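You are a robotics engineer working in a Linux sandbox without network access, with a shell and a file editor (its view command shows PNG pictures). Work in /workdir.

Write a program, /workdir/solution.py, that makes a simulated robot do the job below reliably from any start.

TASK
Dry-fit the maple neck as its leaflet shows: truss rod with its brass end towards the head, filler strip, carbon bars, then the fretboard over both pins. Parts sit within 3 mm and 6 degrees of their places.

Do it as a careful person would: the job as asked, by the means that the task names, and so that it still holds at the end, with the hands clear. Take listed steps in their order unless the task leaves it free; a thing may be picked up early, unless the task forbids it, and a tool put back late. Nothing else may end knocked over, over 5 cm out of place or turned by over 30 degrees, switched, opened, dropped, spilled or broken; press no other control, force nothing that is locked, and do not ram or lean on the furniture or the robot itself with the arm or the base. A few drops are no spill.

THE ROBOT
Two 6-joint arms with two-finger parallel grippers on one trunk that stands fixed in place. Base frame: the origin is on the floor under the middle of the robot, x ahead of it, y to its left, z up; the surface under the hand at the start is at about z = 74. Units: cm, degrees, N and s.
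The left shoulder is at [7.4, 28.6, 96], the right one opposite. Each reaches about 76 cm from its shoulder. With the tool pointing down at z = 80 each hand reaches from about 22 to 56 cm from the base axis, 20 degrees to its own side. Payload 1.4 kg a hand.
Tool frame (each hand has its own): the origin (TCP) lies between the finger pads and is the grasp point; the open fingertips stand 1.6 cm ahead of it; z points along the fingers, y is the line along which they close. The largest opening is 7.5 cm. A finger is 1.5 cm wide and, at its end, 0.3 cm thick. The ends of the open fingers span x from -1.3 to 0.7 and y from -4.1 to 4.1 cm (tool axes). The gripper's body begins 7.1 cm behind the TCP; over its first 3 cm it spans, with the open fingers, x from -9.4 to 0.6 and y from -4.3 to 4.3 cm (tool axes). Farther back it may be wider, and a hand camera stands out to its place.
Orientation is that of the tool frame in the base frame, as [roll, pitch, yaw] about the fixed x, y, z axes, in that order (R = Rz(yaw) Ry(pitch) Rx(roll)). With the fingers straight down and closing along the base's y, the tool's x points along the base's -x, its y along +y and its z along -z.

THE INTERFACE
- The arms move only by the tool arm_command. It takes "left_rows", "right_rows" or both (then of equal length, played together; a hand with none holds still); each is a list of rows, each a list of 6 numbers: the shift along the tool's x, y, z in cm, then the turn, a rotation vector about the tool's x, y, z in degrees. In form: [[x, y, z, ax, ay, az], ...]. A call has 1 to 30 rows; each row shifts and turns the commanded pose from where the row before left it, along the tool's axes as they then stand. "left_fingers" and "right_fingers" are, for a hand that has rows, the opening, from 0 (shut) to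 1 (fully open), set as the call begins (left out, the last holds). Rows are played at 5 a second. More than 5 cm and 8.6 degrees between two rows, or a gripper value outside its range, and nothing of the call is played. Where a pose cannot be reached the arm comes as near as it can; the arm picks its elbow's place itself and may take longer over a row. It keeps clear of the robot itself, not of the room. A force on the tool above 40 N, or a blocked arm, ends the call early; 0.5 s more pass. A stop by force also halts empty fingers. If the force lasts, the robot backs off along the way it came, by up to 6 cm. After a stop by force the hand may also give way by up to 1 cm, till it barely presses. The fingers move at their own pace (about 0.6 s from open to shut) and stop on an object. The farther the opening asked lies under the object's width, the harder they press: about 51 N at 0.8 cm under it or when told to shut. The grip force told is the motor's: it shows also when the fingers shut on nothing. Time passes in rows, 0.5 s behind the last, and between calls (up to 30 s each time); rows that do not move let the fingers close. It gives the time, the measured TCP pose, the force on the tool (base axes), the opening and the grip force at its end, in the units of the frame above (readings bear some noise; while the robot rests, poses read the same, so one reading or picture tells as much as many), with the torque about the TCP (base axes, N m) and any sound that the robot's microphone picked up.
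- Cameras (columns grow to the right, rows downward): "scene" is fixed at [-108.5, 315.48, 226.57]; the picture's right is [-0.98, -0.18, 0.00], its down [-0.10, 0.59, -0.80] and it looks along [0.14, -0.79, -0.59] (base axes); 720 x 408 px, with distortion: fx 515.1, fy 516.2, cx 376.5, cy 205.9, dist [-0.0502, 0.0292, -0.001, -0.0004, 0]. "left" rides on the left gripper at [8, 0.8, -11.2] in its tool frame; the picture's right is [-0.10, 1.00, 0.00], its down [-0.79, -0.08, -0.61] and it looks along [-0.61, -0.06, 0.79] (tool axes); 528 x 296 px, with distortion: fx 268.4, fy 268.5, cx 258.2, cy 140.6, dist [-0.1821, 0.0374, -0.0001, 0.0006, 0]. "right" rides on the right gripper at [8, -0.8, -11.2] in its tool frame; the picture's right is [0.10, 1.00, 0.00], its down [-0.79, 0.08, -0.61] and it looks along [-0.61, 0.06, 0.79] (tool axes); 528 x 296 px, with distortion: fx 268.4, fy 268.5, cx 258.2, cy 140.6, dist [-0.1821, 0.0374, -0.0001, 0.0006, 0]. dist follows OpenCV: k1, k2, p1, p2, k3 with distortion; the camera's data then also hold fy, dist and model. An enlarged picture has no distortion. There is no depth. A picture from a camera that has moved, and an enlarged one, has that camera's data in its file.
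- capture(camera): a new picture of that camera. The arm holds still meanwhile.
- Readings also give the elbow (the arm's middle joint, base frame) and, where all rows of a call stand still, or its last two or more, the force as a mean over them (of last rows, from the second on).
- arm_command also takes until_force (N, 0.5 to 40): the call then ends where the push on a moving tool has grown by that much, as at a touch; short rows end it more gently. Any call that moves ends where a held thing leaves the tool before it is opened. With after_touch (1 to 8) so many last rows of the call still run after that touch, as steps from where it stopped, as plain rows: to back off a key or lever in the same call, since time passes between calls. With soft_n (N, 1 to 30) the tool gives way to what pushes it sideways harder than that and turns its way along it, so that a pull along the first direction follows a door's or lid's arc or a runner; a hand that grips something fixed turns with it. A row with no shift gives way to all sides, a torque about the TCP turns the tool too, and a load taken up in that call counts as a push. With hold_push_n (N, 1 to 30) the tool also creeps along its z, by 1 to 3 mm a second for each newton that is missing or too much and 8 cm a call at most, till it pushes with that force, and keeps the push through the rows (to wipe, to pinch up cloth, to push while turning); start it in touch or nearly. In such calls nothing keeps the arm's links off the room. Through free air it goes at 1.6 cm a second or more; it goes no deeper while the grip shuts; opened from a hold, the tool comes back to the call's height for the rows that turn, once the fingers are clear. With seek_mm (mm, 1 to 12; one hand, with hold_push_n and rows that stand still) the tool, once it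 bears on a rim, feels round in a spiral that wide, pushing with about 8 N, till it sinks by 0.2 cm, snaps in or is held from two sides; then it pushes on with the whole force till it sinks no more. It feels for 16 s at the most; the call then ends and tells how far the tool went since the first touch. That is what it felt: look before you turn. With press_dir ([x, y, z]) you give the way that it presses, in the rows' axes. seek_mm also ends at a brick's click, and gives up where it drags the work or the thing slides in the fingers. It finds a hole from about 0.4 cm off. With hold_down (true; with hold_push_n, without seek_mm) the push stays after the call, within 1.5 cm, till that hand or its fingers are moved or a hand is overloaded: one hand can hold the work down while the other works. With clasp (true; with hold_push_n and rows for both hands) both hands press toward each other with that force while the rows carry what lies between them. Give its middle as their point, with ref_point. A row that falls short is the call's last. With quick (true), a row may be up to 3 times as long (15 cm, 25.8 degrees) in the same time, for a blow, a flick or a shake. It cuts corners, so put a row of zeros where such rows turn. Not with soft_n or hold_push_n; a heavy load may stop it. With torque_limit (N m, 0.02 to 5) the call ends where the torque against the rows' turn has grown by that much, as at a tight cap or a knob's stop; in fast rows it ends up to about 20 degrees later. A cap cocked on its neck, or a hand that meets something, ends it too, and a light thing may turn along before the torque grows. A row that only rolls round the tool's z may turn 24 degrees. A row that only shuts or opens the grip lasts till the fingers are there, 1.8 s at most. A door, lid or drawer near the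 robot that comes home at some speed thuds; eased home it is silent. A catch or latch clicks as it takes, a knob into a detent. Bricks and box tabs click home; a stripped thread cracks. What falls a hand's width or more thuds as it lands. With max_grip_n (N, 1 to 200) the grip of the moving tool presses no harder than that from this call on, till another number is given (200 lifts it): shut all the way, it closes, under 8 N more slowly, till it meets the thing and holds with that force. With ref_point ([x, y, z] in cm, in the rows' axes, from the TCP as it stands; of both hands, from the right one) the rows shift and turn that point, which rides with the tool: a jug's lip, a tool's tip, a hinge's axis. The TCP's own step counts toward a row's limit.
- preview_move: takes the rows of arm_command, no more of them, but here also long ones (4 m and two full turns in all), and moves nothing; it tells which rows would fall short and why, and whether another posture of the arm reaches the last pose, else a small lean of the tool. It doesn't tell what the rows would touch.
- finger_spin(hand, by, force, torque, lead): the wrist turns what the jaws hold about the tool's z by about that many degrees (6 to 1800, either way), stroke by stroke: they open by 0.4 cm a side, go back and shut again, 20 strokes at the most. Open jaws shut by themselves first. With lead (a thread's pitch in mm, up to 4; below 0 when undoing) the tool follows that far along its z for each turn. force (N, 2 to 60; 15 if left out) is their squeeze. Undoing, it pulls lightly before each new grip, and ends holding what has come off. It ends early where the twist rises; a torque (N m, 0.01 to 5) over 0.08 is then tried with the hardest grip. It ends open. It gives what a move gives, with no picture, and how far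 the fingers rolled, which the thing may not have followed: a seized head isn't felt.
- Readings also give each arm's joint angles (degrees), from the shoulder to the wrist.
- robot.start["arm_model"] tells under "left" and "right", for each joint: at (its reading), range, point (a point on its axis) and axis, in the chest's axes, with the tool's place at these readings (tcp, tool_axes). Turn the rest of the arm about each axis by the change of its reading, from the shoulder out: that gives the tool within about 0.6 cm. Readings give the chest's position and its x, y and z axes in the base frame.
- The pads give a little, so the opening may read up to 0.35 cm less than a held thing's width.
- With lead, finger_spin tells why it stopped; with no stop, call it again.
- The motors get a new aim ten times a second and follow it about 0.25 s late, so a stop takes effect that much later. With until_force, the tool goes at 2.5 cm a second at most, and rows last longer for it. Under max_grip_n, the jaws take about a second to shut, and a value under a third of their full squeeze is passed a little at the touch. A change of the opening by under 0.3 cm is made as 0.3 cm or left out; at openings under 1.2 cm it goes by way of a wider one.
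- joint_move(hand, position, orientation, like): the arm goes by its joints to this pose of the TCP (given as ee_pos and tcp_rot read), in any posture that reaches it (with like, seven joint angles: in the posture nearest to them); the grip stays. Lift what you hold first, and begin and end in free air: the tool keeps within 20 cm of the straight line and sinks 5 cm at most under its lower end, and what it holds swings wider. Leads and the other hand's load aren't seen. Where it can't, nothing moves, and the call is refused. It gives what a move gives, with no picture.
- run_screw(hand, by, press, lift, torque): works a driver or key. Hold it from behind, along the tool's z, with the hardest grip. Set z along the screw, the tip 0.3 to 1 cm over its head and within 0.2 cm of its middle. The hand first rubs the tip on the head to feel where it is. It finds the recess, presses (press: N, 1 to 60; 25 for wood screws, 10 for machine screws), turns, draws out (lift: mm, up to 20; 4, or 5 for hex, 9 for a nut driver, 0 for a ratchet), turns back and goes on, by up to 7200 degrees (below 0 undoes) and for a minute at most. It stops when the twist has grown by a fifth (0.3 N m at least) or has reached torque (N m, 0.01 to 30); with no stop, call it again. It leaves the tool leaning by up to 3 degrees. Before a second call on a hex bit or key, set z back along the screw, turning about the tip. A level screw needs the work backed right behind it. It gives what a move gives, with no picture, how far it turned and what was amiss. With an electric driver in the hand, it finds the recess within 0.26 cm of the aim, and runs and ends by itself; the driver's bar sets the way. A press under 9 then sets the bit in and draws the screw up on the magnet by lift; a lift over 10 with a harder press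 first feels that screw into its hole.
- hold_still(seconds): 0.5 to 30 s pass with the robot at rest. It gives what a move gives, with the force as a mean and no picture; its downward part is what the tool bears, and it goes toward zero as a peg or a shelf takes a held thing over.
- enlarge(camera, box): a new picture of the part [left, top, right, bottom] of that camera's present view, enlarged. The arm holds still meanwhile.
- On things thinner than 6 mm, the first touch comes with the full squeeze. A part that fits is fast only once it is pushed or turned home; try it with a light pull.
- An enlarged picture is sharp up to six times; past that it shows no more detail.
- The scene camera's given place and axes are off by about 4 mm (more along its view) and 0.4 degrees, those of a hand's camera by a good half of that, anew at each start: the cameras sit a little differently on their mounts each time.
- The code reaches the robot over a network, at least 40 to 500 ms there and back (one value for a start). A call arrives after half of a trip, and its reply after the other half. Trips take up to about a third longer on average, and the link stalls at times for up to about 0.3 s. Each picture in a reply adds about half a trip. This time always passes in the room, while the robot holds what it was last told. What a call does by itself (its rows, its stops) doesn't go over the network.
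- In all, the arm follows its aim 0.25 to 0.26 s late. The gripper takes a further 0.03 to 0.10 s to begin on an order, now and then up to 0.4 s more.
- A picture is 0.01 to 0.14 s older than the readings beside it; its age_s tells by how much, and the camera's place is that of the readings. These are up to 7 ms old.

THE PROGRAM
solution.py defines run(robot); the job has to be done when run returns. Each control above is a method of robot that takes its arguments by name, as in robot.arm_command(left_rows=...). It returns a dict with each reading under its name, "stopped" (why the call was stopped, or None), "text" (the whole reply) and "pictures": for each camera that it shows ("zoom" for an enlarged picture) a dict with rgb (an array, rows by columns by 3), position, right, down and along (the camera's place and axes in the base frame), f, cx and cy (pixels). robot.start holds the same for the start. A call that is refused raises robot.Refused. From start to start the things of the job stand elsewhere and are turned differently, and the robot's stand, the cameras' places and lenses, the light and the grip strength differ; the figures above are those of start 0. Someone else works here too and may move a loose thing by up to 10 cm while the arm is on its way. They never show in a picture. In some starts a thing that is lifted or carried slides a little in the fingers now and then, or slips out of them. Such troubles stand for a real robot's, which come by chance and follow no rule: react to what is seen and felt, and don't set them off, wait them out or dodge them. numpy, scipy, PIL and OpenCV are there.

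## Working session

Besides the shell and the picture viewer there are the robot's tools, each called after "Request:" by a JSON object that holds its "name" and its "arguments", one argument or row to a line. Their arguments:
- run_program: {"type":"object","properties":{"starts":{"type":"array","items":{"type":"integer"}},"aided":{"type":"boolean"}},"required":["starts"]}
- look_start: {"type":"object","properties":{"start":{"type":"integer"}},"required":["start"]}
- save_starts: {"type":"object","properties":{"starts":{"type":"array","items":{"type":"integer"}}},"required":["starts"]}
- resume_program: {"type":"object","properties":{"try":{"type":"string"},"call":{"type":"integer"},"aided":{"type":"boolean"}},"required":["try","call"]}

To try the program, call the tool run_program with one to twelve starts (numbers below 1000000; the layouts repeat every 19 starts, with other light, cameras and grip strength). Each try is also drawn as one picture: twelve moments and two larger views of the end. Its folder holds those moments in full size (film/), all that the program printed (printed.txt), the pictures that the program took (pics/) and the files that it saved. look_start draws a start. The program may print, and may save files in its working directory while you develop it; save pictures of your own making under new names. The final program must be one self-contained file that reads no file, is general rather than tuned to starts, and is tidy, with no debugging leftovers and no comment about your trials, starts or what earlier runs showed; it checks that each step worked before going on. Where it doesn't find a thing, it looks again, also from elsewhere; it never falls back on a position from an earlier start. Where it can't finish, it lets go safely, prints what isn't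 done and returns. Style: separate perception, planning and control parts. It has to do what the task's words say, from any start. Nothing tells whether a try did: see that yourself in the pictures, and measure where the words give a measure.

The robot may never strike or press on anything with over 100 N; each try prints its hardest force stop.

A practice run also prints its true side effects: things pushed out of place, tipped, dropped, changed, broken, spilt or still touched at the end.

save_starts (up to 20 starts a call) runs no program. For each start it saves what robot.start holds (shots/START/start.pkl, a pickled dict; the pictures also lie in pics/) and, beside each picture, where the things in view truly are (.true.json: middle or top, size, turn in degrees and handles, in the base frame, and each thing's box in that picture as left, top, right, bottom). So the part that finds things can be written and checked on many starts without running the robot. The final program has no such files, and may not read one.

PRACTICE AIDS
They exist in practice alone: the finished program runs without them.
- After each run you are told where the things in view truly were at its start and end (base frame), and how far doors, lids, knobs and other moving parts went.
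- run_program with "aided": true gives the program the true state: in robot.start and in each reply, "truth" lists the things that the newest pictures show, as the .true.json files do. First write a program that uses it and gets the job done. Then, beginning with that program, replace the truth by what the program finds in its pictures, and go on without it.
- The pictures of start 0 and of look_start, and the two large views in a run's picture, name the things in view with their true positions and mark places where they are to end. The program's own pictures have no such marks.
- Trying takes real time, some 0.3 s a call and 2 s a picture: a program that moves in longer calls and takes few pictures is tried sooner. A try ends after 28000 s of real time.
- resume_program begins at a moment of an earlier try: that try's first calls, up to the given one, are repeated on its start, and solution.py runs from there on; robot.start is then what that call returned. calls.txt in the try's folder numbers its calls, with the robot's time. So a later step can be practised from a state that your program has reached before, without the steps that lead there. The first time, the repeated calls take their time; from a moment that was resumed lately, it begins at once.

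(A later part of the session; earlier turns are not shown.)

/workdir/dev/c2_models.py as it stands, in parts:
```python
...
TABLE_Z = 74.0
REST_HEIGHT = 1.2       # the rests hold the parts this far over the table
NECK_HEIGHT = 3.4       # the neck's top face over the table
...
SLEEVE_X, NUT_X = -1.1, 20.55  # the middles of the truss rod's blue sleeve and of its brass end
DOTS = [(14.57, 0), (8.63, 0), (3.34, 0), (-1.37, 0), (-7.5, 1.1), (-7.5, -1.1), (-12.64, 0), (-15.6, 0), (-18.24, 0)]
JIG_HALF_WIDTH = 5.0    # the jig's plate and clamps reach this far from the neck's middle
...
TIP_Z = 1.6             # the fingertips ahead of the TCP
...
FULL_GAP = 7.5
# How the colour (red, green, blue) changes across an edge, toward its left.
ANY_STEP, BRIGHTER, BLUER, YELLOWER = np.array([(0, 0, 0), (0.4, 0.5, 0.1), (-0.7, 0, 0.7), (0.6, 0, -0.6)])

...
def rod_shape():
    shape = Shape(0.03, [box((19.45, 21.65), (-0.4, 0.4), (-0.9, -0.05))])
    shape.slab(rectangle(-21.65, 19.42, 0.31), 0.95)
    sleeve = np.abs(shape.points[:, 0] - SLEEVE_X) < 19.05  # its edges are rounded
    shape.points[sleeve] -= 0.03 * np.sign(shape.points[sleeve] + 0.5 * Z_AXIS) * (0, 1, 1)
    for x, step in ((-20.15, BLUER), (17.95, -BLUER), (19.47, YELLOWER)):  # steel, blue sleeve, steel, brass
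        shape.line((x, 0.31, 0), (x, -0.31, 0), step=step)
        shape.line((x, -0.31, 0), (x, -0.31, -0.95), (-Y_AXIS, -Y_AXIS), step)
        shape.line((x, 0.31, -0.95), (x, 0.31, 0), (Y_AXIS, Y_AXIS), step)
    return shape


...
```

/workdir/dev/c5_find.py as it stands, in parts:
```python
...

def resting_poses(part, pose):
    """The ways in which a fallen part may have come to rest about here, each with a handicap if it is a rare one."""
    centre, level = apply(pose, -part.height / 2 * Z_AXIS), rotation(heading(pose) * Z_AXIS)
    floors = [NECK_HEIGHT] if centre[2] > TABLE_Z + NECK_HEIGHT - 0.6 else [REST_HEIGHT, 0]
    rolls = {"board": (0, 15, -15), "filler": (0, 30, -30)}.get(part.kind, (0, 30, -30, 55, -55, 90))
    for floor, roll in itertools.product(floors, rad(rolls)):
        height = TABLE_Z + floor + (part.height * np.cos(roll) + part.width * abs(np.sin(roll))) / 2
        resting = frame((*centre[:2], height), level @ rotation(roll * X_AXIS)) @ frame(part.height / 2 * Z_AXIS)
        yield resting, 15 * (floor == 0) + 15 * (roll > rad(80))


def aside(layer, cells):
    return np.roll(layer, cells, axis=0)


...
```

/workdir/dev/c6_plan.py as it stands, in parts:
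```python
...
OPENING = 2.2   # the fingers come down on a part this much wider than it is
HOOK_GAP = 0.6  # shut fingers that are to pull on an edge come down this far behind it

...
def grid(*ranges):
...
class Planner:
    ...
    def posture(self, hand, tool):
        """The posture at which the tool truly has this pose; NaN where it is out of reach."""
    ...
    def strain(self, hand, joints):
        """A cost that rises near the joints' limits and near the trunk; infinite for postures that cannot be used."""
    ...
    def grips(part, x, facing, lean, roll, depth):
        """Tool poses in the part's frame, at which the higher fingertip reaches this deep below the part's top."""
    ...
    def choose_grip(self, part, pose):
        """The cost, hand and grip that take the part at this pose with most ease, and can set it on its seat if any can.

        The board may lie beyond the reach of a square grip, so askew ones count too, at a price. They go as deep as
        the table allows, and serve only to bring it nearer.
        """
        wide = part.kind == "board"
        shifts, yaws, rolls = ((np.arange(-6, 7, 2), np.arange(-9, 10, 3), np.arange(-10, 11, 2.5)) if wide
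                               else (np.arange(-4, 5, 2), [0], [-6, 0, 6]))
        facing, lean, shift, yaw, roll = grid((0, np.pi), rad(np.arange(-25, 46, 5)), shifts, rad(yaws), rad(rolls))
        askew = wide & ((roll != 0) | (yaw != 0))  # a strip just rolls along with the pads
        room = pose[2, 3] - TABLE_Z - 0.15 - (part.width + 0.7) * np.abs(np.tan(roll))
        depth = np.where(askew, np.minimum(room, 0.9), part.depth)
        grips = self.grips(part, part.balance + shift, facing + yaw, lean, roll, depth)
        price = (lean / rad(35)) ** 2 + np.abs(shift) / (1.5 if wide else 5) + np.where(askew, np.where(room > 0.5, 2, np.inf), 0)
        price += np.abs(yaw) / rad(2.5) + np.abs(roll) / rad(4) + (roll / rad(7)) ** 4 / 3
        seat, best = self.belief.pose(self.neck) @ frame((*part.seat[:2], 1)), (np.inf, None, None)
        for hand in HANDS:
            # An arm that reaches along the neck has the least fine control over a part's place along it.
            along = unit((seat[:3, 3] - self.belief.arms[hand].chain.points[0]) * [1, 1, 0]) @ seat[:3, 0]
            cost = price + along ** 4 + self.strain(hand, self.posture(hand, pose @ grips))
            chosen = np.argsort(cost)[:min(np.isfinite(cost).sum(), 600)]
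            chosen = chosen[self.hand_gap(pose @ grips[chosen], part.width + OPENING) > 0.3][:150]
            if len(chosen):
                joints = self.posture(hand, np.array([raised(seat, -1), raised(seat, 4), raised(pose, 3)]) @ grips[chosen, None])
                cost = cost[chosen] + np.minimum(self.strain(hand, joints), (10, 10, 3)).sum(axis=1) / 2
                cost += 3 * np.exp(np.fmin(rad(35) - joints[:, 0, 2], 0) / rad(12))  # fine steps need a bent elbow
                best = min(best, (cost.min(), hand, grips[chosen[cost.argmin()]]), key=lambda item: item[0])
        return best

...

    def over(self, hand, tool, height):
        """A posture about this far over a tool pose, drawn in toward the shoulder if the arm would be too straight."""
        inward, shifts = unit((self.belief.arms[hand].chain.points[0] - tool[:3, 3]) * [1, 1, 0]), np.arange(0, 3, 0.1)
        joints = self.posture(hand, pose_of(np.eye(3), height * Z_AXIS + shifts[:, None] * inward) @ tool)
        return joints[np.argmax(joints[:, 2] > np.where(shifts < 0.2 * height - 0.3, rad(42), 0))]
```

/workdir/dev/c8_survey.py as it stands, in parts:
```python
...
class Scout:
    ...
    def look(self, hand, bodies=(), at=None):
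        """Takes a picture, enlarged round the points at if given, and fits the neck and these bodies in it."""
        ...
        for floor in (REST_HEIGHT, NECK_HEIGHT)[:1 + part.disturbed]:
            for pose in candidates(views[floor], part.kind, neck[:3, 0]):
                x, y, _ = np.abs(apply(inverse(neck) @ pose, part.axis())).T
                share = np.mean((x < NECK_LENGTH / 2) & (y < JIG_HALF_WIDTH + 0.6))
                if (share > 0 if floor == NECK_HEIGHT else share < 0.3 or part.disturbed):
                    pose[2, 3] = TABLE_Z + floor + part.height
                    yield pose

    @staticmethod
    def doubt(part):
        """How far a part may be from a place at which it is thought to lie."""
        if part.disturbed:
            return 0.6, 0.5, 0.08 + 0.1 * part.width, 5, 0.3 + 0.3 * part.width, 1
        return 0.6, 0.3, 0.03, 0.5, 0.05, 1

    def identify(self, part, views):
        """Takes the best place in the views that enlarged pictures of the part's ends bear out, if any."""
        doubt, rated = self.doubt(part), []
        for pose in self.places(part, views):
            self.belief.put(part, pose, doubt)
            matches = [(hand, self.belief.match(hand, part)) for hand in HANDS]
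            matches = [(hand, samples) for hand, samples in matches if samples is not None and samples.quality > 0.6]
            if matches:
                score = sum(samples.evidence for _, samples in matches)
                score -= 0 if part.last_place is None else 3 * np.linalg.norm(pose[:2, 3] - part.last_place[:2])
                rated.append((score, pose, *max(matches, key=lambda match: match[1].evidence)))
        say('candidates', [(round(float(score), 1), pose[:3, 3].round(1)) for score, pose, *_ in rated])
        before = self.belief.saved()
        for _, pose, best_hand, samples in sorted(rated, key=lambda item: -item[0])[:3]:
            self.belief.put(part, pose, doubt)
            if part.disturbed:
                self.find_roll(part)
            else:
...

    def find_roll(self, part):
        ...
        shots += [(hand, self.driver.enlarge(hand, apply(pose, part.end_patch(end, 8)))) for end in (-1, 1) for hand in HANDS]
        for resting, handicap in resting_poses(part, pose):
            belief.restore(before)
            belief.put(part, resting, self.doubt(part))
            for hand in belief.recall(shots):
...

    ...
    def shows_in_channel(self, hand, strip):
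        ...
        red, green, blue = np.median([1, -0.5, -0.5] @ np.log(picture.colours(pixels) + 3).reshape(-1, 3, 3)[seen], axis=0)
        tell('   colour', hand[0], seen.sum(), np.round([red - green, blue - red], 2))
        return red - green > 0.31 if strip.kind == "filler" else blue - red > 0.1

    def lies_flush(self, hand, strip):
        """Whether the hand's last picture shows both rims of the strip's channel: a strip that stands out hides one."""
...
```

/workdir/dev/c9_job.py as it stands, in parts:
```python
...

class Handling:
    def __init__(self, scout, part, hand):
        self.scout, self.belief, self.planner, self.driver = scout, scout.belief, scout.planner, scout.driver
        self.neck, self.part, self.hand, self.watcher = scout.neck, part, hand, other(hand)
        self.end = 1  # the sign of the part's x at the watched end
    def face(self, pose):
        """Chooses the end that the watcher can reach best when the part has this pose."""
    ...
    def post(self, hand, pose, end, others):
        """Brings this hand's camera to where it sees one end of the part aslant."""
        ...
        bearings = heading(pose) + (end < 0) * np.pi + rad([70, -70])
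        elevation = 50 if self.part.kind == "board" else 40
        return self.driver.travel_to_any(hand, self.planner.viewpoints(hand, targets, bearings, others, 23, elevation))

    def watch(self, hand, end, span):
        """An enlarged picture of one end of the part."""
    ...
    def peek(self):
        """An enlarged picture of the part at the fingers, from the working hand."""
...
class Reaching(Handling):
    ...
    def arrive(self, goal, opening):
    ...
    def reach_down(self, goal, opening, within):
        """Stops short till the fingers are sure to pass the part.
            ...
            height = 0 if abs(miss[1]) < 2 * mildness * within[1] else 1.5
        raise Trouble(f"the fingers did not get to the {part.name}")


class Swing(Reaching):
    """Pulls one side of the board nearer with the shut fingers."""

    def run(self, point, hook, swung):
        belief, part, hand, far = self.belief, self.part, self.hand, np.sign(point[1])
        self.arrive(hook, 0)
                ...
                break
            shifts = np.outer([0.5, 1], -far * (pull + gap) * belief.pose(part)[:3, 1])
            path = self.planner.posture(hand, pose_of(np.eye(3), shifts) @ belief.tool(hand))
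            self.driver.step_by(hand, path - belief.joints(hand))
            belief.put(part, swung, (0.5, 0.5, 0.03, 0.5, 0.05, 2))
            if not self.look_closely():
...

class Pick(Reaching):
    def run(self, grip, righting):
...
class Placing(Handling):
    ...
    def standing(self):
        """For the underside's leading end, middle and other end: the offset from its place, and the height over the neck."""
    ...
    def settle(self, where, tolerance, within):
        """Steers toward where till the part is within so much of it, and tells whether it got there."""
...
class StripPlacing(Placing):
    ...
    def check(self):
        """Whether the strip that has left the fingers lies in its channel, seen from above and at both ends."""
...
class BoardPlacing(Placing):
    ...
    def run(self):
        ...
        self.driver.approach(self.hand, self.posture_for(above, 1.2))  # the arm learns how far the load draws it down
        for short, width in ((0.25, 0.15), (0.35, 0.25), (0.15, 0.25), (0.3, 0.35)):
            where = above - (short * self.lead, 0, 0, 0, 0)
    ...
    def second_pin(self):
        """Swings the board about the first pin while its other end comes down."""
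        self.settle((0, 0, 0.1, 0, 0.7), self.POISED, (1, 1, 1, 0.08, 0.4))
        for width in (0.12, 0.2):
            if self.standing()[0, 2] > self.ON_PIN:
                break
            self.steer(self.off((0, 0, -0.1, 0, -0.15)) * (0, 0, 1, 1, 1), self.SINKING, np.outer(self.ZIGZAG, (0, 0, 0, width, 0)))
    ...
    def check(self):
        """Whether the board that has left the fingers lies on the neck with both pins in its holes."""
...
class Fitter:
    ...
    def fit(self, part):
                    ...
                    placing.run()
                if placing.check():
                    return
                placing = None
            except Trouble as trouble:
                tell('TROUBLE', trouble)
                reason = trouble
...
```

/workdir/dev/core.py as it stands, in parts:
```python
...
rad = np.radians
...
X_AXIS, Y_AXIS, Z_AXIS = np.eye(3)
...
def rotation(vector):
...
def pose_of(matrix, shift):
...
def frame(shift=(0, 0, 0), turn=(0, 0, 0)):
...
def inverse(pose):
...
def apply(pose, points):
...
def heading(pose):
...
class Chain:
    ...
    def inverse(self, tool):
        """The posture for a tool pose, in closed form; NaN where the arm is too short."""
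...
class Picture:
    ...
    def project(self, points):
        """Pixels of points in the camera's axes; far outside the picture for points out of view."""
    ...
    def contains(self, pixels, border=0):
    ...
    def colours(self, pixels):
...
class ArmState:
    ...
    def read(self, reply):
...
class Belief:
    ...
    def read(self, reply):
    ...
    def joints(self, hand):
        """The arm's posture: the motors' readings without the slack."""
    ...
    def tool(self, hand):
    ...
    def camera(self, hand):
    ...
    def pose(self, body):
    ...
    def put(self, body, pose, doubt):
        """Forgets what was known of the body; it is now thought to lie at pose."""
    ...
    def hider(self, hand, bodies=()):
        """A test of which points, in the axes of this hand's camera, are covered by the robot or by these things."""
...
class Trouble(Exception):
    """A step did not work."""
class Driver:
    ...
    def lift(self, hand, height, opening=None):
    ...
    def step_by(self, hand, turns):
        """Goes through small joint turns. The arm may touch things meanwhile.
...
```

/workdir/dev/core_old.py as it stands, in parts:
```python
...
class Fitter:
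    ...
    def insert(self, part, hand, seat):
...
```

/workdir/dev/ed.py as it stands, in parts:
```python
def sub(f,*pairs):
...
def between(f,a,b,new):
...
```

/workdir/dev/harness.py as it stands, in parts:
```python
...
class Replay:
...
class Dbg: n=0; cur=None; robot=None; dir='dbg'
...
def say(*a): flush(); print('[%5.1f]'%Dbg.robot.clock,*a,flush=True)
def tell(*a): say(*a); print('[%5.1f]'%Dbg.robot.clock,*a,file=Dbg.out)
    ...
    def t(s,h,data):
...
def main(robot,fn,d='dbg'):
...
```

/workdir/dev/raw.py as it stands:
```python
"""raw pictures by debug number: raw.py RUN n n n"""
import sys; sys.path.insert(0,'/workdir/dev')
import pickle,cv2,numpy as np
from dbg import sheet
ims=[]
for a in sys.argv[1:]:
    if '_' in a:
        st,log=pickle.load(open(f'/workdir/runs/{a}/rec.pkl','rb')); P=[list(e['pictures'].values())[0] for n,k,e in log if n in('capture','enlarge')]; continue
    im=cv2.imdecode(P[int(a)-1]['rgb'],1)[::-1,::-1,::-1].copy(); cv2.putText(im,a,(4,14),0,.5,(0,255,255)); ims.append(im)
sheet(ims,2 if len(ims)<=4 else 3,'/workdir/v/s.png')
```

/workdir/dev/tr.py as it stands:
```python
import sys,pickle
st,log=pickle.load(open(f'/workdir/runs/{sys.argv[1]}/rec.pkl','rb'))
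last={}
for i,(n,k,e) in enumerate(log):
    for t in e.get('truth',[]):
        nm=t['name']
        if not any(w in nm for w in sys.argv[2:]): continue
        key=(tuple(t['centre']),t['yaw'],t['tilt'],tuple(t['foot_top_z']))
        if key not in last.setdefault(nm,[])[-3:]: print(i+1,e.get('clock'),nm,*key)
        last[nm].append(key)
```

```bash
cd /workdir/dev; ls -t /tmp/*.py | head -8; cat /tmp/b.py; cat $(ls -t /tmp/*.py | head -1); PYTHONPATH=.:$PYTHONPATH python3 /tmp/b.py
```

```text
/tmp/g.py
/tmp/dumpf.py
/tmp/e1.py
/tmp/e3.py
/tmp/d1.py
/tmp/e2.py
/tmp/col2.py
/tmp/col.py
from lay import *
for s in range(19):
    F,get=layout(s); B=F.belief; P=F.planner; out=[]
    for part,t in ((F.parts[1],get('mahogany filler strip')),(F.parts[2],get('carbon bar')),(F.parts[4],get('slotted fretboard'))):
        if not t: continue
        t=t[0]; pose=frame((*t['centre'][:2],75.2+part.height),rad(t['yaw'])*Z_AXIS)
        if pose[:3,0]@B.pose(F.neck)[:3,0]<0: pose=reversed_pose(pose)
        sw=''
        if part.kind=='board':
            w=P.choose_swing(part)
            if w[0]: pose=w[1]; sw='swing '
        c,h,g=P.choose_grip(part,pose); seat=B.pose(F.neck)@frame((*part.seat[:2],1)); R=g[:3,:3]
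        out.append('%s%.1f %s x%.0f lean %.0f roll %.0f elb %.0f/%.0f'%(sw,c,h[0],apply(g,TIP_Z*Z_AXIS)[0],np.degrees(np.arcsin(R[2,0])),np.degrees(np.arcsin(R[2,1])),*np.degrees([P.posture(h,pose@g)[2],P.posture(h,seat@g)[2]])))
    print(s,B.pose(F.neck)[:2,3].round(),' | '.join(out))
import sys; sys.path.insert(0,'/workdir/dev')
from harness import *
NECK={31:(44,-10,-90),32:(49,-5,-90),33:(44,-5,-90),34:(44,-10,-90),35:(49,-5,-90),36:(54,0,-90),37:(54,-10,-90),38:(44,0,-90),39:(38.2,-31.1,-135),40:(49,-10,-90),41:(49,-5,-90),42:(38.2,17,-45)}
for s in range(31,43):
    for hand,B,T in pickle.load(open(f'/tmp/fil_{s}.pkl','rb')):
        neck,f=B.bodies[0],B.bodies[2]
        N=frame((*NECK[s][:2],77.4),rad(NECK[s][2])*Z_AXIS); tx=apply(inverse(N),T[0]['centre'])[0]
        e=np.sign(apply(inverse(B.pose(neck)),B.camera(hand)[:3,3])[0]); pic=B.arms[hand].picture
        xs=e*np.arange(-1.5,1.5,.02); x,y=grid(xs,(-.1,0,.1,.2) if 0 else (-.15,0,.15))
        px=pic.project(apply(inverse(B.camera(hand))@B.pose(neck),np.c_[x+e*20.3,y,0*x-.05]))
        c=pic.colours(px).reshape(-1,3,3).mean(axis=1); o=[]
        for prof in (c[:,0],c[:,0]-c[:,1],np.log(c[:,0]+10)-np.log(c[:,1]+10),np.log(c[:,0]+30)-np.log(c[:,1]+30)):
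            d=prof[:-6]-prof[6:]; o.append(xs[3:-3][d.argmax()]-tx)
        print(s,'head' if e>0 else 'heel','true %.2f'%tx,np.array(o),end=' | ')
    print()
0 [44.  0.] 1.7 r x-0 lean -10 roll 0 elb 133/61 | 0.7 r x-0 lean -15 roll 0 elb 132/63 | 1.8 l x-1 lean -40 roll 0 elb 49/95
1 [ 38. -31.] 0.4 r x-0 lean 5 roll 0 elb 121/105 | 0.2 r x-0 lean 0 roll 0 elb 125/107 | 0.2 r x-1 lean 0 roll 0 elb 87/108
2 [ 49. -10.] 0.4 r x-0 lean -10 roll 0 elb 128/66 | 0.5 r x-0 lean -15 roll 0 elb 125/65 | swing 1.3 r x-1 lean 20 roll 0 elb 44/84
3 [49. -5.] 0.7 r x-0 lean -20 roll 0 elb 131/66 | 0.8 r x-0 lean -20 roll 0 elb 125/60 | swing 2.0 r x-1 lean -40 roll 0 elb 45/82
(guessed)
4 [37. 20.] 0.7 l x0 lean -10 roll 0 elb 66/119 | 0.7 l x0 lean -10 roll 0 elb 68/118 | 0.6 l x-1 lean 0 roll 0 elb 86/111
5 [ 54. -10.] 0.7 r x0 lean 15 roll 0 elb 127/61 | 1.0 r x0 lean 20 roll 0 elb 119/56 | swing 8.0 r x-2 lean -45 roll -7 elb 42/83
6 [45. 17.] 0.7 l x0 lean -5 roll 0 elb 63/84 | 0.7 l x0 lean -5 roll 0 elb 64/82 | 0.7 l x-1 lean -5 roll 0 elb 62/87
7 [45. 17.] 0.7 l x0 lean -5 roll 0 elb 81/84 | 0.7 l x0 lean -5 roll 0 elb 79/82 | 0.9 l x-1 lean -15 roll 0 elb 63/101
(guessed)
8 [54. -8.] 1.2 r x0 lean 25 roll 0 elb 131/64 | 1.4 r x0 lean 25 roll 0 elb 123/56 | swing 8.6 r x-1 lean -44 roll -10 elb 41/82
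9 [54.  0.] 2.2 l x-0 lean -40 roll 0 elb 126/53 | 2.7 l x-0 lean -45 roll 0 elb 122/50 | swing 15.3 l x-1 lean -39 roll 10 elb 29/79
10 [ 44. -15.] 0.5 r x-0 lean 5 roll 0 elb 140/83 | 0.1 r x-0 lean 0 roll 0 elb 137/82 | 0.6 r x-1 lean 15 roll 0 elb 50/103
11 [49.  0.] 1.0 l x-0 lean -25 roll 0 elb 124/61 | 1.2 r x0 lean -30 roll 0 elb 114/60 | swing 2.2 r x-1 lean -45 roll 0 elb 48/80
12 [ 44. -10.] 2.3 r x-0 lean 0 roll 0 elb 138/77 | 0.3 r x-0 lean -5 roll 0 elb 136/77 | 0.8 r x-1 lean 20 roll 0 elb 53/101
13 [49. -5.] 0.6 r x-0 lean -20 roll 0 elb 111/66 | 0.8 r x-0 lean -20 roll 0 elb 104/60 | swing 2.1 r x-1 lean -45 roll 0 elb 48/85
14 [44. -5.] 1.3 r x-0 lean -5 roll 0 elb 123/70 | 0.4 r x-0 lean -10 roll 0 elb 123/70 | 1.8 r x-1 lean -40 roll 0 elb 47/99
15 [ 44. -10.] 0.8 r x-0 lean -5 roll 0 elb 137/81 | 0.2 r x-0 lean -5 roll 0 elb 130/77 | 0.4 r x-1 lean -10 roll 0 elb 53/84
16 [49. -5.] 0.7 r x-0 lean -20 roll 0 elb 131/66 | 0.8 r x-0 lean -20 roll 0 elb 124/60 | swing 1.7 r x-1 lean 20 roll 0 elb 45/80
17 [54.  0.] 2.0 r x2 lean 25 roll 0 elb 127/57 | 2.5 r x4 lean 25 roll 0 elb 119/52 | 18.0 l x-7 lean -44 roll 10 elb 33/90
18 [ 54. -10.] 0.9 r x0 lean 20 roll 0 elb 129/63 | 1.1 r x0 lean 20 roll 0 elb 121/56 | swing 9.2 r x-1 lean -44 roll -10 elb 37/84
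```

```bash
cd /workdir/dev; cat > /tmp/e4.py <<'EOF'
from ed import *
# 1. upright hypothesis
between('c5_find.py','def resting_poses','def aside','''def resting_doubt(part, squarely):
    """How far a part may be from a place at which it is thought to lie, squarely on its rest or anyhow."""
    if squarely:
        return 0.6, 0.35, 0.03, 0.5, 0.05, 1
    return 0.6, 0.5, 0.08 + 0.1 * part.width, 5, 0.3 + 0.3 * part.width, 1


def resting_poses(part, pose):
    """The ways in which a fallen part may have come to rest about here: pose, doubt, and a handicap for rare ones."""
    centre, level = apply(pose, -part.height / 2 * Z_AXIS), rotation(heading(pose) * Z_AXIS)
    floors = [NECK_HEIGHT] if centre[2] > TABLE_Z + NECK_HEIGHT - 0.6 else [REST_HEIGHT, 0]
    rolls = {"board": (0, 15, -15), "filler": (0, 30, -30)}.get(part.kind, (0, 30, -30, 55, -55, 90))
    for floor, roll in itertools.product(floors, rad(rolls)):
        height = TABLE_Z + floor + (part.height * np.cos(roll) + part.width * abs(np.sin(roll))) / 2
        resting = frame((*centre[:2], height), level @ rotation(roll * X_AXIS)) @ frame(part.height / 2 * Z_AXIS)
        if floor == REST_HEIGHT and roll == 0:
            yield resting, resting_doubt(part, True), 0
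        yield resting, resting_doubt(part, False), 12 + 15 * (floor == 0) + 15 * (roll > rad(80))


''')
between('c8_survey.py','    @staticmethod\n    def doubt','    def identify','')
sub('c8_survey.py','doubt, rated = self.doubt(part), []','doubt, rated = resting_doubt(part, not part.disturbed), []',
 'for resting, handicap in resting_poses','for resting, doubt, handicap in resting_poses',
 'belief.put(part, resting, self.doubt(part))','belief.put(part, resting, doubt)',
 "tell('   colour'","say('   colour'",
 '''    def lies_flush(self''','''    def slide_in_channel(self, hand, strip, end):
        """How far along the neck the rod or the filler lies from its place; NaN if the hand's last picture does not tell.

        It shows by where the strip's colour stops at this end.
        """
        tint, stop = (REDDER, end * strip.length / 2) if strip.kind == "filler" else (BLUER, SLEEVE_X + end * SLEEVE_REACH)
        picture, slides = self.belief.arms[hand].picture, np.arange(-0.8, 2.5, 0.02)
        x, y = grid(stop + slides, (-0.12, 0, 0.12))
        points = apply(inverse(self.belief.camera(hand)) @ self.belief.pose(self.neck), np.c_[x, y, 0 * x] + strip.seat)
        pixels = picture.project(points)
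        seen = (picture.contains(pixels, 2) & ~self.belief.hider(hand)(points)).reshape(-1, 3).all(axis=1)
        strength = (picture.colours(pixels) @ tint).reshape(-1, 3).mean(axis=1)
        falls = end * (strength[:-6] - strength[6:]) * seen[:-6] * seen[6:]
        say('slide', strip.kind, end, 'at %.2f fall %.1f of %.1f second %.1f' % (slides[3 + falls.argmax()], falls.max(), strength.max(), falls[np.abs(np.arange(len(falls)) - falls.argmax()) > 10].max()), seen.mean())
        return slides[3 + falls.argmax()] if seen[:70].all() and falls.max() > 3 else np.nan

    def lies_flush(self''')
sub('c2_models.py','DOTS = [','SLEEVE_REACH = 19.05           # half the length of that sleeve\nDOTS = [',
 'SLEEVE_X) < 19.05','SLEEVE_X) < SLEEVE_REACH',
 'ANY_STEP, BRIGHTER, BLUER, YELLOWER = np.array([(0, 0, 0), (0.4, 0.5, 0.1), (-0.7, 0, 0.7), (0.6, 0, -0.6)])',
 'ANY_STEP, BRIGHTER = np.array([(0, 0, 0), (0.4, 0.5, 0.1)])\nREDDER, BLUER, YELLOWER = np.array([(0.7, -0.7, 0), (-0.7, 0, 0.7), (0.6, 0, -0.6)])',
 'for x, step in ((-20.15, BLUER), (17.95, -BLUER), (19.47, YELLOWER)):  # steel, blue sleeve, steel, brass',
 '# Steel, the blue sleeve, steel again and brass follow one another.\n    for x, step in ((SLEEVE_X - SLEEVE_REACH, BLUER), (SLEEVE_X + SLEEVE_REACH, -BLUER), (19.47, YELLOWER)):')
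# 2. elbow
sub('c6_plan.py','''            cost = price + along ** 4 + self.strain(hand, self.posture(hand, pose @ grips))
''','''            joints = self.posture(hand, pose @ grips)
            cost = price + along ** 4 + self.strain(hand, joints) + np.fmax(rad(40) - joints[:, 2], 0) / rad(2.5)
''',
'''    def over(self, hand''','''    def choose_touch(self, hand):
        """The pose in the neck's frame at which one open finger stands just over the middle channel; None if there is none."""
        x, facing, lean, side = grid((0, -6, 6), (0, np.pi), rad(np.arange(-25, 46, 5)), (-1, 1))
        touches = self.grips(self.neck, x, facing, lean, 0 * lean, -HOVER)
        touches[:, 1, 3] += side * (FULL_GAP / 2 + 0.18)
        cost = (lean / rad(35)) ** 2 + self.strain(hand, self.posture(hand, self.belief.pose(self.neck) @ touches))
        return touches[cost.argmin()] if np.isfinite(cost.min()) else None

    def over(self, hand''',
'''HOOK_GAP = 0.6 ''','''HOVER = 0.4     # a fingertip that is to press on a strip first stops this far over the neck
HOOK_GAP = 0.6 ''')
# 3. board
sub('c9_job.py','((0.25, 0.15), (0.35, 0.25), (0.15, 0.25), (0.3, 0.35))','((0.25, 0.15), (0.12, 0.25), (0.35, 0.25), (0.18, 0.35))',
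'''        self.settle((0, 0, 0.1, 0, 0.7), self.POISED, (1, 1, 1, 0.08, 0.4))
        for width in (0.12, 0.2):
            if self.standing()[0, 2] > self.ON_PIN:
''','''        for width in (0.12, 0.2, 0.25):
            self.settle((0, 0, 0.1, 0, 0.7), self.POISED, (1, 1, 1, 0.06, 0.5))
            if self.standing()[0, 2] > self.ON_PIN:
''')
# 4. nudge
sub('c9_job.py','''class Handling:
    def __init__''','''class Handling:
    ELEVATIONS = {"board": 50, "neck": 65}  # how steeply the watcher looks down on these; on a strip it looks more aslant

    def __init__''',
'''        elevation = 50 if self.part.kind == "board" else 40
''','''        elevation = self.ELEVATIONS.get(self.part.kind, 40)
''',
'''        raise Trouble(f"the fingers did not get to the {part.name}")
''','''        raise Trouble(f"the fingers did not get to the {part.name}")

    def push(self, shift):
        """Moves the fingers straight on by so much in the part's axes."""
        shifts = np.outer([0.5, 1], self.belief.pose(self.part)[:3, :3] @ shift)
        path = self.planner.posture(self.hand, pose_of(np.eye(3), shifts) @ self.belief.tool(self.hand))
        self.driver.step_by(self.hand, path - self.belief.joints(self.hand))
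''',
'''            shifts = np.outer([0.5, 1], -far * (pull + gap) * belief.pose(part)[:3, 1])
            path = self.planner.posture(hand, pose_of(np.eye(3), shifts) @ belief.tool(hand))
            self.driver.step_by(hand, path - belief.joints(hand))
''','''            self.push(-far * (pull + gap) * Y_AXIS)
''',
'''class Pick(Reaching):''','''class Nudge(Reaching):
    """Measures where a strip lies along the middle channel; if need be, one fingertip drags it to its place."""

    PRESS = 0.3  # how far the fingertip is sent below the strip's top

    def __init__(self, scout, strip, hand):
        super().__init__(scout, scout.neck, hand)
        self.strip = strip

    def lose(self):
        raise Trouble("the neck does not show")

    def slide(self):
        self.watch(self.watcher, self.end, 8)
        return self.scout.slide_in_channel(self.watcher, self.strip, self.end)

    def run(self):
        neck = self.belief.pose(self.neck)
        self.face(neck)
        self.post(self.watcher, neck, self.end, self.belief.joints(self.hand))
        self.scout.look(self.watcher)
        for leeway in (0.2, 0.2, 0.25):
            if not abs(self.slide()) > leeway:
                return
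            self.drag()
        if abs(self.slide()) > 0.3:
            raise Trouble(f"the {self.strip.name} lies off its place")

    def drag(self):
        touch = self.planner.choose_touch(self.hand)
        if touch is None:
            raise Trouble(f"the {self.strip.name} is out of reach")
        self.arrive(touch, FULL_GAP)
        self.reach_down(touch, FULL_GAP, (1, 0.1, 0.3))
        height = HOVER + (inverse(self.belief.pose(self.neck)) @ self.belief.tool(self.hand) - touch)[2, 3]
        self.push((self.strip.seat[2] - height - self.PRESS) * Z_AXIS)
        for _ in range(4):
            slide = self.slide()
            self.peek(); tell('drag', slide, apply(inverse(self.belief.pose(self.neck)) @ self.belief.tool(self.hand), [(0, -3.93, TIP_Z), (0, 3.93, TIP_Z)]).ravel())
            if not abs(slide) > 0.1:
                break
            self.push((-slide, 0, -self.PRESS))
        self.driver.lift(self.hand, 5)


class Pick(Reaching):''',
'''                if placing.check():
                    return
''','''                if placing.check():
                    if part.kind in ("rod", "filler"):  # their channel is open at the head
                        Nudge(self.scout, part, placing.hand).run()
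                    return
''')
EOF
PYTHONPATH=.:$PYTHONPATH python3 /tmp/e4.py; python3 build.py; PYTHONPATH=.:$PYTHONPATH python3 /tmp/b.py | sed 's/.*| //'
cat > sol_nudge.py <<'EOF'
import sys; sys.path.insert(0,'/workdir/dev')
from harness import *
def job(robot):
    F=Fitter(robot); F.parts=F.parts[:2]
    rod,fil=F.parts; run_=StripPlacing.run
    def run(self):
        seat=self.part.seat.copy(); butt=self.butt
        self.part.seat=seat+(0.5,0,0); self.butt=lambda:True
        try: run_(self)
        finally: self.part.seat=seat
    StripPlacing.run=run
    sl=Nudge.slide
    def slide(self):
        v=sl(self); T=[t for t in robot.last.get('truth',[]) if t['name'] in('truss rod','mahogany filler strip')]
        tell('  slide',self.strip.kind,'%.2f'%v,[(t['name'][-3:],t['centre']) for t in T if t['centre'][2]>76.1]); return v
    Nudge.slide=slide
    try: F.run()
    finally: StripPlacing.run=run_; Nudge.slide=sl
def run(robot): main(robot,job)
if __name__=='__main__': main(Replay(sys.argv[1]+'/rec.pkl'),job,'/workdir/v/dbg')
EOF
cp sol_nudge.py ../solution.py
```

```text
1.8 l x-1 lean -40 roll 0 elb 49/95
0.2 r x-1 lean 0 roll 0 elb 87/108
swing 1.3 r x-1 lean 20 roll 0 elb 44/84
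swing 2.0 r x-1 lean -40 roll 0 elb 45/82
(guessed)
0.6 l x-1 lean 0 roll 0 elb 86/111
swing 8.0 r x-2 lean -45 roll -7 elb 42/83
0.7 l x-1 lean -5 roll 0 elb 62/87
0.9 l x-1 lean -15 roll 0 elb 63/101
(guessed)
swing 8.6 r x-1 lean -44 roll -10 elb 41/82
swing 19.7 l x-1 lean -39 roll 10 elb 29/79
0.6 r x-1 lean 15 roll 0 elb 50/103
swing 2.2 r x-1 lean -45 roll 0 elb 48/80
0.8 r x-1 lean 20 roll 0 elb 53/101
swing 2.1 r x-1 lean -45 roll 0 elb 48/85
1.8 r x-1 lean -40 roll 0 elb 47/99
0.4 r x-1 lean -10 roll 0 elb 53/84
swing 1.7 r x-1 lean 20 roll 0 elb 45/80
20.6 l x-7 lean -44 roll 10 elb 33/90
swing 9.2 r x-2 lean -45 roll -7 elb 42/86
```

Request:
{"name": "run_program", "arguments": {
  "starts": [0,5,7],
  "aided": true
}}

```text
start 0: the program ran to its end; ended at 509 s after 466 calls; force stops 0; side effects: none; picture: runs/029_start0/film.png
truly, at the start (base frame, cm): truss rod middle [30.7, -10.5, 75.7], turned -96.0 degrees; mahogany filler strip middle [24.7, -9.8, 75.5], turned -96.0 degrees; carbon bar middle [27.7, -10.3, 75.7], turned -96.0 degrees; carbon bar middle [33.6, -11.7, 75.7], turned -96.0 degrees; slotted fretboard middle [56.1, 0.8, 75.5], turned -87.0 degrees; strip rest middle [29.2, -10.0, 74.7], turned -96.0 degrees; tuner bushing middle [26.5, 35.5, 75.6], turned -5.0 degrees; fretboard rest middle [56.1, 0.8, 74.6], turned -87.0 degrees; tuner bushing middle [26.5, 38.7, 75.6], turned -22.0 degrees; tuner bushing middle [26.5, 41.9, 75.6], turned -39.0 degrees; bushing block middle [26.5, 43.5, 74.8], turned -90.0 degrees; slotted bone nut middle [31.8, 43.5, 74.5], turned -86.0 degrees
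truly, at the end (base frame, cm): truss rod middle [44.0, -2.1, 76.8], turned -90.0 degrees; mahogany filler strip middle [24.6, -9.8, 75.5], turned -96.0 degrees; carbon bar middle [27.6, -10.3, 75.7], turned -96.0 degrees; carbon bar middle [33.5, -11.7, 75.7], turned -96.0 degrees; slotted fretboard middle [56.1, 0.8, 75.5], turned -87.0 degrees; bushing block middle [26.5, 43.5, 74.8], turned -90.0 degrees; strip rest middle [29.1, -10.0, 74.7], turned -96.0 degrees; gold tuner middle [28.6, 64.4, 76.0], turned -95.0 degrees; fretboard rest middle [56.1, 0.8, 74.6], turned -87.0 degrees
[ 73.4] rod r there True flush False
[114.7] TROUBLE the truss rod was not found
[171.3] TROUBLE the truss rod was not found
[226.4] TROUBLE the truss rod was not found
[281.4] TROUBLE the truss rod was not found
[353.9] TROUBLE the truss rod is no longer where it was
[383.9] TROUBLE the truss rod is no longer where it was
[446.8] TROUBLE the truss rod is no longer where it was
[463.6] TROUBLE the truss rod is out of reach
[496.2] TROUBLE the truss rod is no longer where it was
real 765 sim 509.3 at 06:16:29

start 5: the program ran to its end; ended at 522 s after 404 calls; force stops 0; side effects: none; picture: runs/029_start5/film.png
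truly, at the start (base frame, cm): truss rod middle [40.7, -17.2, 75.7], turned -83.0 degrees; mahogany filler strip middle [34.7, -17.9, 75.5], turned -83.0 degrees; carbon bar middle [37.7, -17.6, 75.7], turned -83.0 degrees; carbon bar middle [43.8, -17.6, 75.7], turned -83.0 degrees; slotted fretboard middle [65.0, -15.0, 75.5], turned -91.0 degrees; strip rest middle [39.2, -17.0, 74.7], turned -83.0 degrees; tuner bushing middle [36.5, 25.5, 75.6], turned -5.0 degrees; tuner bushing middle [36.5, 28.7, 75.6], turned -22.0 degrees; tuner bushing middle [36.5, 31.9, 75.6], turned -39.0 degrees; fretboard rest middle [65.0, -15.0, 74.6], turned -91.0 degrees; bushing block middle [36.5, 33.5, 74.8], turned -90.0 degrees; tuner bushing middle [36.5, 35.1, 75.6], turned -56.0 degrees; slotted bone nut middle [41.8, 33.5, 74.5], turned -86.0 degrees
truly, at the end (base frame, cm): truss rod middle [54.0, -12.3, 76.8], turned -90.0 degrees; mahogany filler strip middle [34.7, -17.9, 75.5], turned -83.0 degrees; carbon bar middle [37.7, -17.6, 75.7], turned -83.0 degrees; carbon bar middle [43.7, -17.6, 75.7], turned -83.0 degrees; slotted fretboard middle [65.0, -15.0, 75.5], turned -91.0 degrees; tuner bushing middle [36.5, 25.5, 75.6], turned -5.0 degrees; bushing block middle [36.5, 33.5, 74.8], turned -90.0 degrees; slotted bone nut middle [41.8, 33.5, 74.5], turned -86.0 degrees; strip rest middle [39.1, -17.0, 74.7], turned -83.0 degrees
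[ 71.2] rod r there True flush False
[107.6] TROUBLE the truss rod was not found
[161.9] TROUBLE the truss rod was not found
[215.3] TROUBLE the truss rod was not found
[268.4] TROUBLE the truss rod was not found
[321.4] TROUBLE the truss rod was not found
[375.1] TROUBLE the truss rod was not found
[421.3] TROUBLE the truss rod was not found
[464.0] TROUBLE the truss rod was not found
[507.0] TROUBLE the truss rod was not found
real 751 sim 522.0 at 06:16:15

start 7: the program ran to its end; ended at 334 s after 254 calls; force stops 0; side effects: none; picture: runs/029_start7/film.png
truly, at the start (base frame, cm): truss rod middle [40.5, 3.9, 75.7], turned -51.0 degrees; mahogany filler strip middle [35.9, 0.1, 75.5], turned -51.0 degrees; carbon bar middle [38.3, 2.0, 75.7], turned -51.0 degrees; carbon bar middle [43.4, 5.2, 75.7], turned -51.0 degrees; slotted fretboard middle [56.4, 21.9, 75.5], turned -45.0 degrees; strip rest middle [39.2, 3.2, 74.7], turned -51.0 degrees; fretboard rest middle [56.4, 21.9, 74.6], turned -45.0 degrees; neck leaflet middle [63.7, 39.3, 87.3], turned -44.0 degrees; bushing block middle [2.1, 35.4, 74.8], turned -45.0 degrees
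truly, at the end (base frame, cm): truss rod middle [46.8, 15.4, 76.8], turned -45.0 degrees; mahogany filler strip middle [35.9, 0.2, 75.5], turned -50.0 degrees; carbon bar middle [38.3, 2.0, 75.7], turned -50.0 degrees; carbon bar middle [43.4, 5.2, 75.7], turned -50.0 degrees; slotted fretboard middle [56.4, 21.9, 75.5], turned -45.0 degrees; bushing block middle [2.1, 35.4, 74.8], turned -45.0 degrees; strip rest middle [39.2, 3.3, 74.7], turned -50.0 degrees; fretboard rest middle [56.4, 21.9, 74.6], turned -45.0 degrees; neck leaflet middle [63.7, 39.3, 87.3], turned -44.0 degrees
[ 79.4] rod l there True flush False
[116.0] TROUBLE the truss rod was not found
[137.8] TROUBLE the truss rod is out of reach
[179.0] TROUBLE the truss rod lies otherwise than it seemed
[179.0] TROUBLE the truss rod is out of reach
[228.5] TROUBLE the truss rod is not in the fingers
[232.5] TROUBLE the truss rod is out of reach
[247.4] TROUBLE the truss rod is out of reach
[268.8] TROUBLE the truss rod is out of reach
[324.4] TROUBLE the left arm did not finish a move: stopped in row 10 (left hand): the held thing left the tool; the commanded pose is now the measured one
real 472 sim 334.1 at 06:11:36
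```

```bash
cd /workdir; grep -n -m1 -B32 "flush" runs/029_start0/log.txt | cut -c1-220; python3 dev/tr.py 029_start0 rod | head -30
```

```text
57-   pic 30 r z2.3 neck 286/0.96 rod 57/1.00
58-   pic 31 l z2.3 neck 351/0.98 rod 170/1.00/1.00
59-[ 47.8] enter/settle sW [ 0.51 -0.    0.25  0.51 -0.01  0.47  0.51 -0.02  0.7 ]
60-   go r 54s #47 [44.  -3.8 80. ] dq [ 0.6 -0.3 -0.3  0.2  2.   0.3] eq [-0.1  0.5  0.3  0.1 -0.1 -0. ] e [-0.3  -0.23 -0.54] F [0.1, -0.9, 0.4] gap 0.51
61-   pic 32 r z2.3 neck 287/0.97 rod 58/1.00
62-   pic 33 l z2.3 neck 354/0.98 rod 129/0.98/0.92
63-[ 53.6] enter sW [ 0.68 -0.07 -0.5   0.66 -0.07  0.36  0.64 -0.06  1.21]
64-   go r 55s #50 [44.3 -3.8 79.7] dq [-0.1 -0.5  0.5 -1.1 -0.5 -0.3] eq [ 0.1  0.6 -0.1 -0.  -0.2 -0.1] e [-0.16  0.   -0.47] F [-3.1, -1.1, 0.4] gap 0.51
65-   pic 34 r z2.3 neck 264/0.97 rod 58/1.00
66-   pic 35 l z2.3 neck 375/0.98 rod 123/1.00/0.98
67-[ 55.4] sink sW [ 0.46 -0.05 -0.48  0.45  0.07  0.13  0.44  0.19  0.74]
68-   go r 57s #53 [44.2 -3.8 79.4] dq [-0.1 -0.6  0.8 -1.  -0.4  0.2] eq [-0.   0.6 -0.2  0.2 -0.1  0.2] e [-0.13 -0.08 -0.41] F [-1.2, -0.6, -0.5] gap 0.51
69-   pic 36 r z2.3 neck 286/0.97 rod 57/1.00
70-   pic 37 l z2.3 neck 409/0.99 rod 113/1.00/1.00
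71-[ 57.1] sink sW [ 0.43  0.04 -0.57  0.42  0.02 -0.15  0.42 -0.01  0.26]
72-   go r 59s #56 [44.2 -3.8 79. ] dq [-0.3 -0.6  1.2 -1.5 -0.9 -0.1] eq [-0.   0.6 -0.2  0.3  0.1 -0. ] e [-0.14 -0.18 -0.43] F [1.6, 1.0, 1.7] gap 0.51
73-   pic 38 r z2.3 neck 289/0.98 rod 57/1.00
74-   pic 39 l z2.3 neck 387/0.99 rod 109/0.99/0.95
75-[ 59.0] sink sW [ 0.36 -0.03 -0.64  0.35 -0.04 -0.54  0.35 -0.05 -0.43]
76-   go r 65s #61 [44.2 -3.4 85.1] dq [-0.  -3.6 -7.3 10.9  0.   0.1] eq [-0.   0.3 -0.8  0.3  0.2  0.2] e [0.19 0.06 0.13] F [-2.6, -2.1, -2.1] gap 1.5
77-   pic 40 r z1.0 neck 292/0.97
78-[ 66.6]    colour r 46 [-0.46  1.26]
79-   go l 69s #64 [39.9 19.6 86.7] dq [ -1.7  11.7 -12.2  11.1  -0.6  -0.9] eq [ 0.2 -0.3  0.5 -0.6  0.   0.1] e [-0.05 -0.08  0.01] F [-2.1, 0.1, 0.5] gap 7.5
80-   pic 41 l z1.0 neck 372/0.99 |neck [-0.05 -0.05 -0.21] [-0.27  0.25 -0.04]
81-   pic 42 l z2.9 neck 485/1.00
82-[ 68.7]    colour l 15 [-0.1   0.19]
83-[ 68.7] rims [np.float64(1.0), np.float64(1.0)]
84-   go r 73s #67 [ 39.7 -22.6  84.8] dq [-22.2 -34.   56.1 -34.5  11.9  54.3] eq [-0.1  0.1 -0.5  0.   0.1  0. ] e [ 0.29 -0.02  0.14] F [2.7, 1.5, -0.5] gap 7.5
85-   pic 43 r z1.0 neck 374/1.00
86-   pic 44 r z3.1 neck 408/0.94
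87-[ 73.4]    colour r 8 [-0.74  1.69]
88-[ 73.4] rims [np.float64(1.0), np.float64(0.4312625925088411)]
89:[ 73.4] rod r there True flush False
1 2.0 truss rod (30.7, -10.5, 75.7) -96.0 0 (75.2, 76.1)
26 32.1 truss rod (30.5, -10.5, 75.7) -96.0 1 (75.2, 76.2)
28 35.0 truss rod (30.3, -10.7, 81.3) -96.0 1 (80.7, 82.0)
29 None truss rod (30.3, -10.7, 81.4) -96.0 1 (80.7, 82.0)
33 38.6 truss rod (43.7, -2.3, 82.3) -90.0 1 (81.4, 83.1)
34 41.0 truss rod (43.8, -2.3, 82.3) -90.0 1 (81.4, 83.1)
38 44.2 truss rod (43.8, -2.3, 78.6) -90.0 1 (77.7, 79.6)
41 46.0 truss rod (43.8, -2.3, 78.4) -90.0 1 (77.4, 79.5)
43 None truss rod (43.8, -2.3, 78.4) -90.0 2 (77.4, 79.5)
44 47.8 truss rod (44.0, -2.2, 78.4) -90.0 1 (77.6, 79.1)
47 53.6 truss rod (43.9, -2.4, 78.2) -90.0 2 (76.9, 79.6)
49 None truss rod (43.9, -2.4, 78.2) -90.0 2 (76.9, 79.5)
50 55.4 truss rod (44.1, -2.1, 78.0) -90.0 2 (76.9, 79.0)
53 57.1 truss rod (44.0, -2.1, 77.7) -90.0 1 (76.8, 78.6)
56 59.0 truss rod (43.9, -2.1, 77.4) -90.0 0 (76.8, 77.9)
59 60.8 truss rod (44.0, -2.1, 77.4) -90.0 0 (76.8, 77.9)
60 62.2 truss rod (44.0, -2.1, 76.8) -90.0 1 (75.8, 77.8)
```

```bash
cd /workdir; python3 dev/raw.py 029_start0 43 44 42 40
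```

```text
(no output)
```

View /workdir/v/s.png

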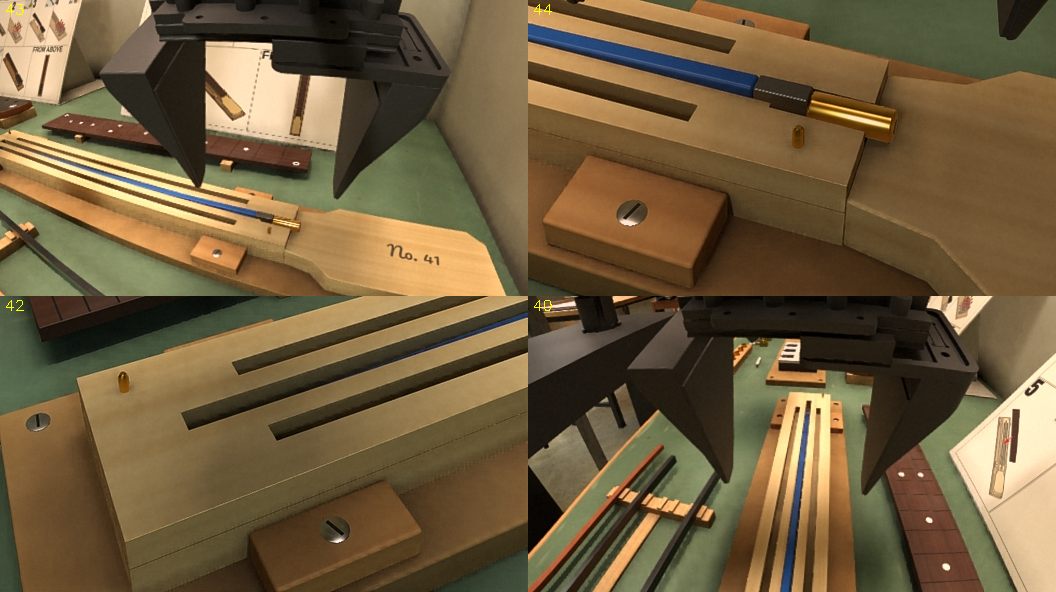

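```bash
cd /workdir; for f in runs/02[0-8]_*/log.txt runs/01[0-9]_*/log.txt; do python3 - "$f" <<'EOF'
import sys,re
try: L=open(sys.argv[1]).read().split('\n')
except: sys.exit()
for i,l in enumerate(L):
    if 'TROUBLE' in l and ('left the tool' in l or 'not in the fingers' in l):
        prev=[x for x in L[:i] if x.startswith('[') and 'TROUBLE' not in x][-1]
        part=[x for x in L[:i] if ' grip [' in x][-1].split('] ')[1][:14]
        print(sys.argv[1][5:16],l[:7],part,'|',l[16:60].replace('arm did not finish a move',''),'| prev',prev[:40])
EOF
done; ls runs | sed 's/_.*//' | uniq -c | tail -22 | tr '\n' ' '
```

```text
023_start37 [ 49.7] truss rod righ | the right : stopped | prev [ 45.9] gap 0.51
023_start41 [131.4] filler strip r | the right : stopped | prev [127.3] gap 0.44
028_start37 [142.1] filler strip r | the right : stopped | prev [139.1] gap 0.43
028_start38 [140.3] filler strip r | the right : stopped | prev [135.1] enter/settle sW [ 0.19 -0.04  0.
028_start39 [372.2] fretboard righ | the right : stopped | prev [368.6] gap 5.22
028_start39 [421.0] fretboard righ | the right : stopped | prev [417.1] gap 5.22
028_start41 [542.5] fretboard righ | the right : stopped | prev [537.8] gap 5.2
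014_start2/ [438.9] second carbon  | the right : stopped | prev [433.6] hover sW [ 0.42 -0.05  0.42  0.4
014_start5/ [144.9] fretboard righ | the fretboard is not in the fingers | prev [144.9] gap 3.74
015_start3/ [ 51.6] fretboard righ | the right : stopped | prev [ 47.4] gap 5.2
      4 008       4 009       3 010       2 011       4 012       4 013       4 014       5 015       5 016       1 017       4 018      12 019       1 020       1 021       1 022      12 023       6 024       4 025       4 026       4 027      12 028       3 029 
```

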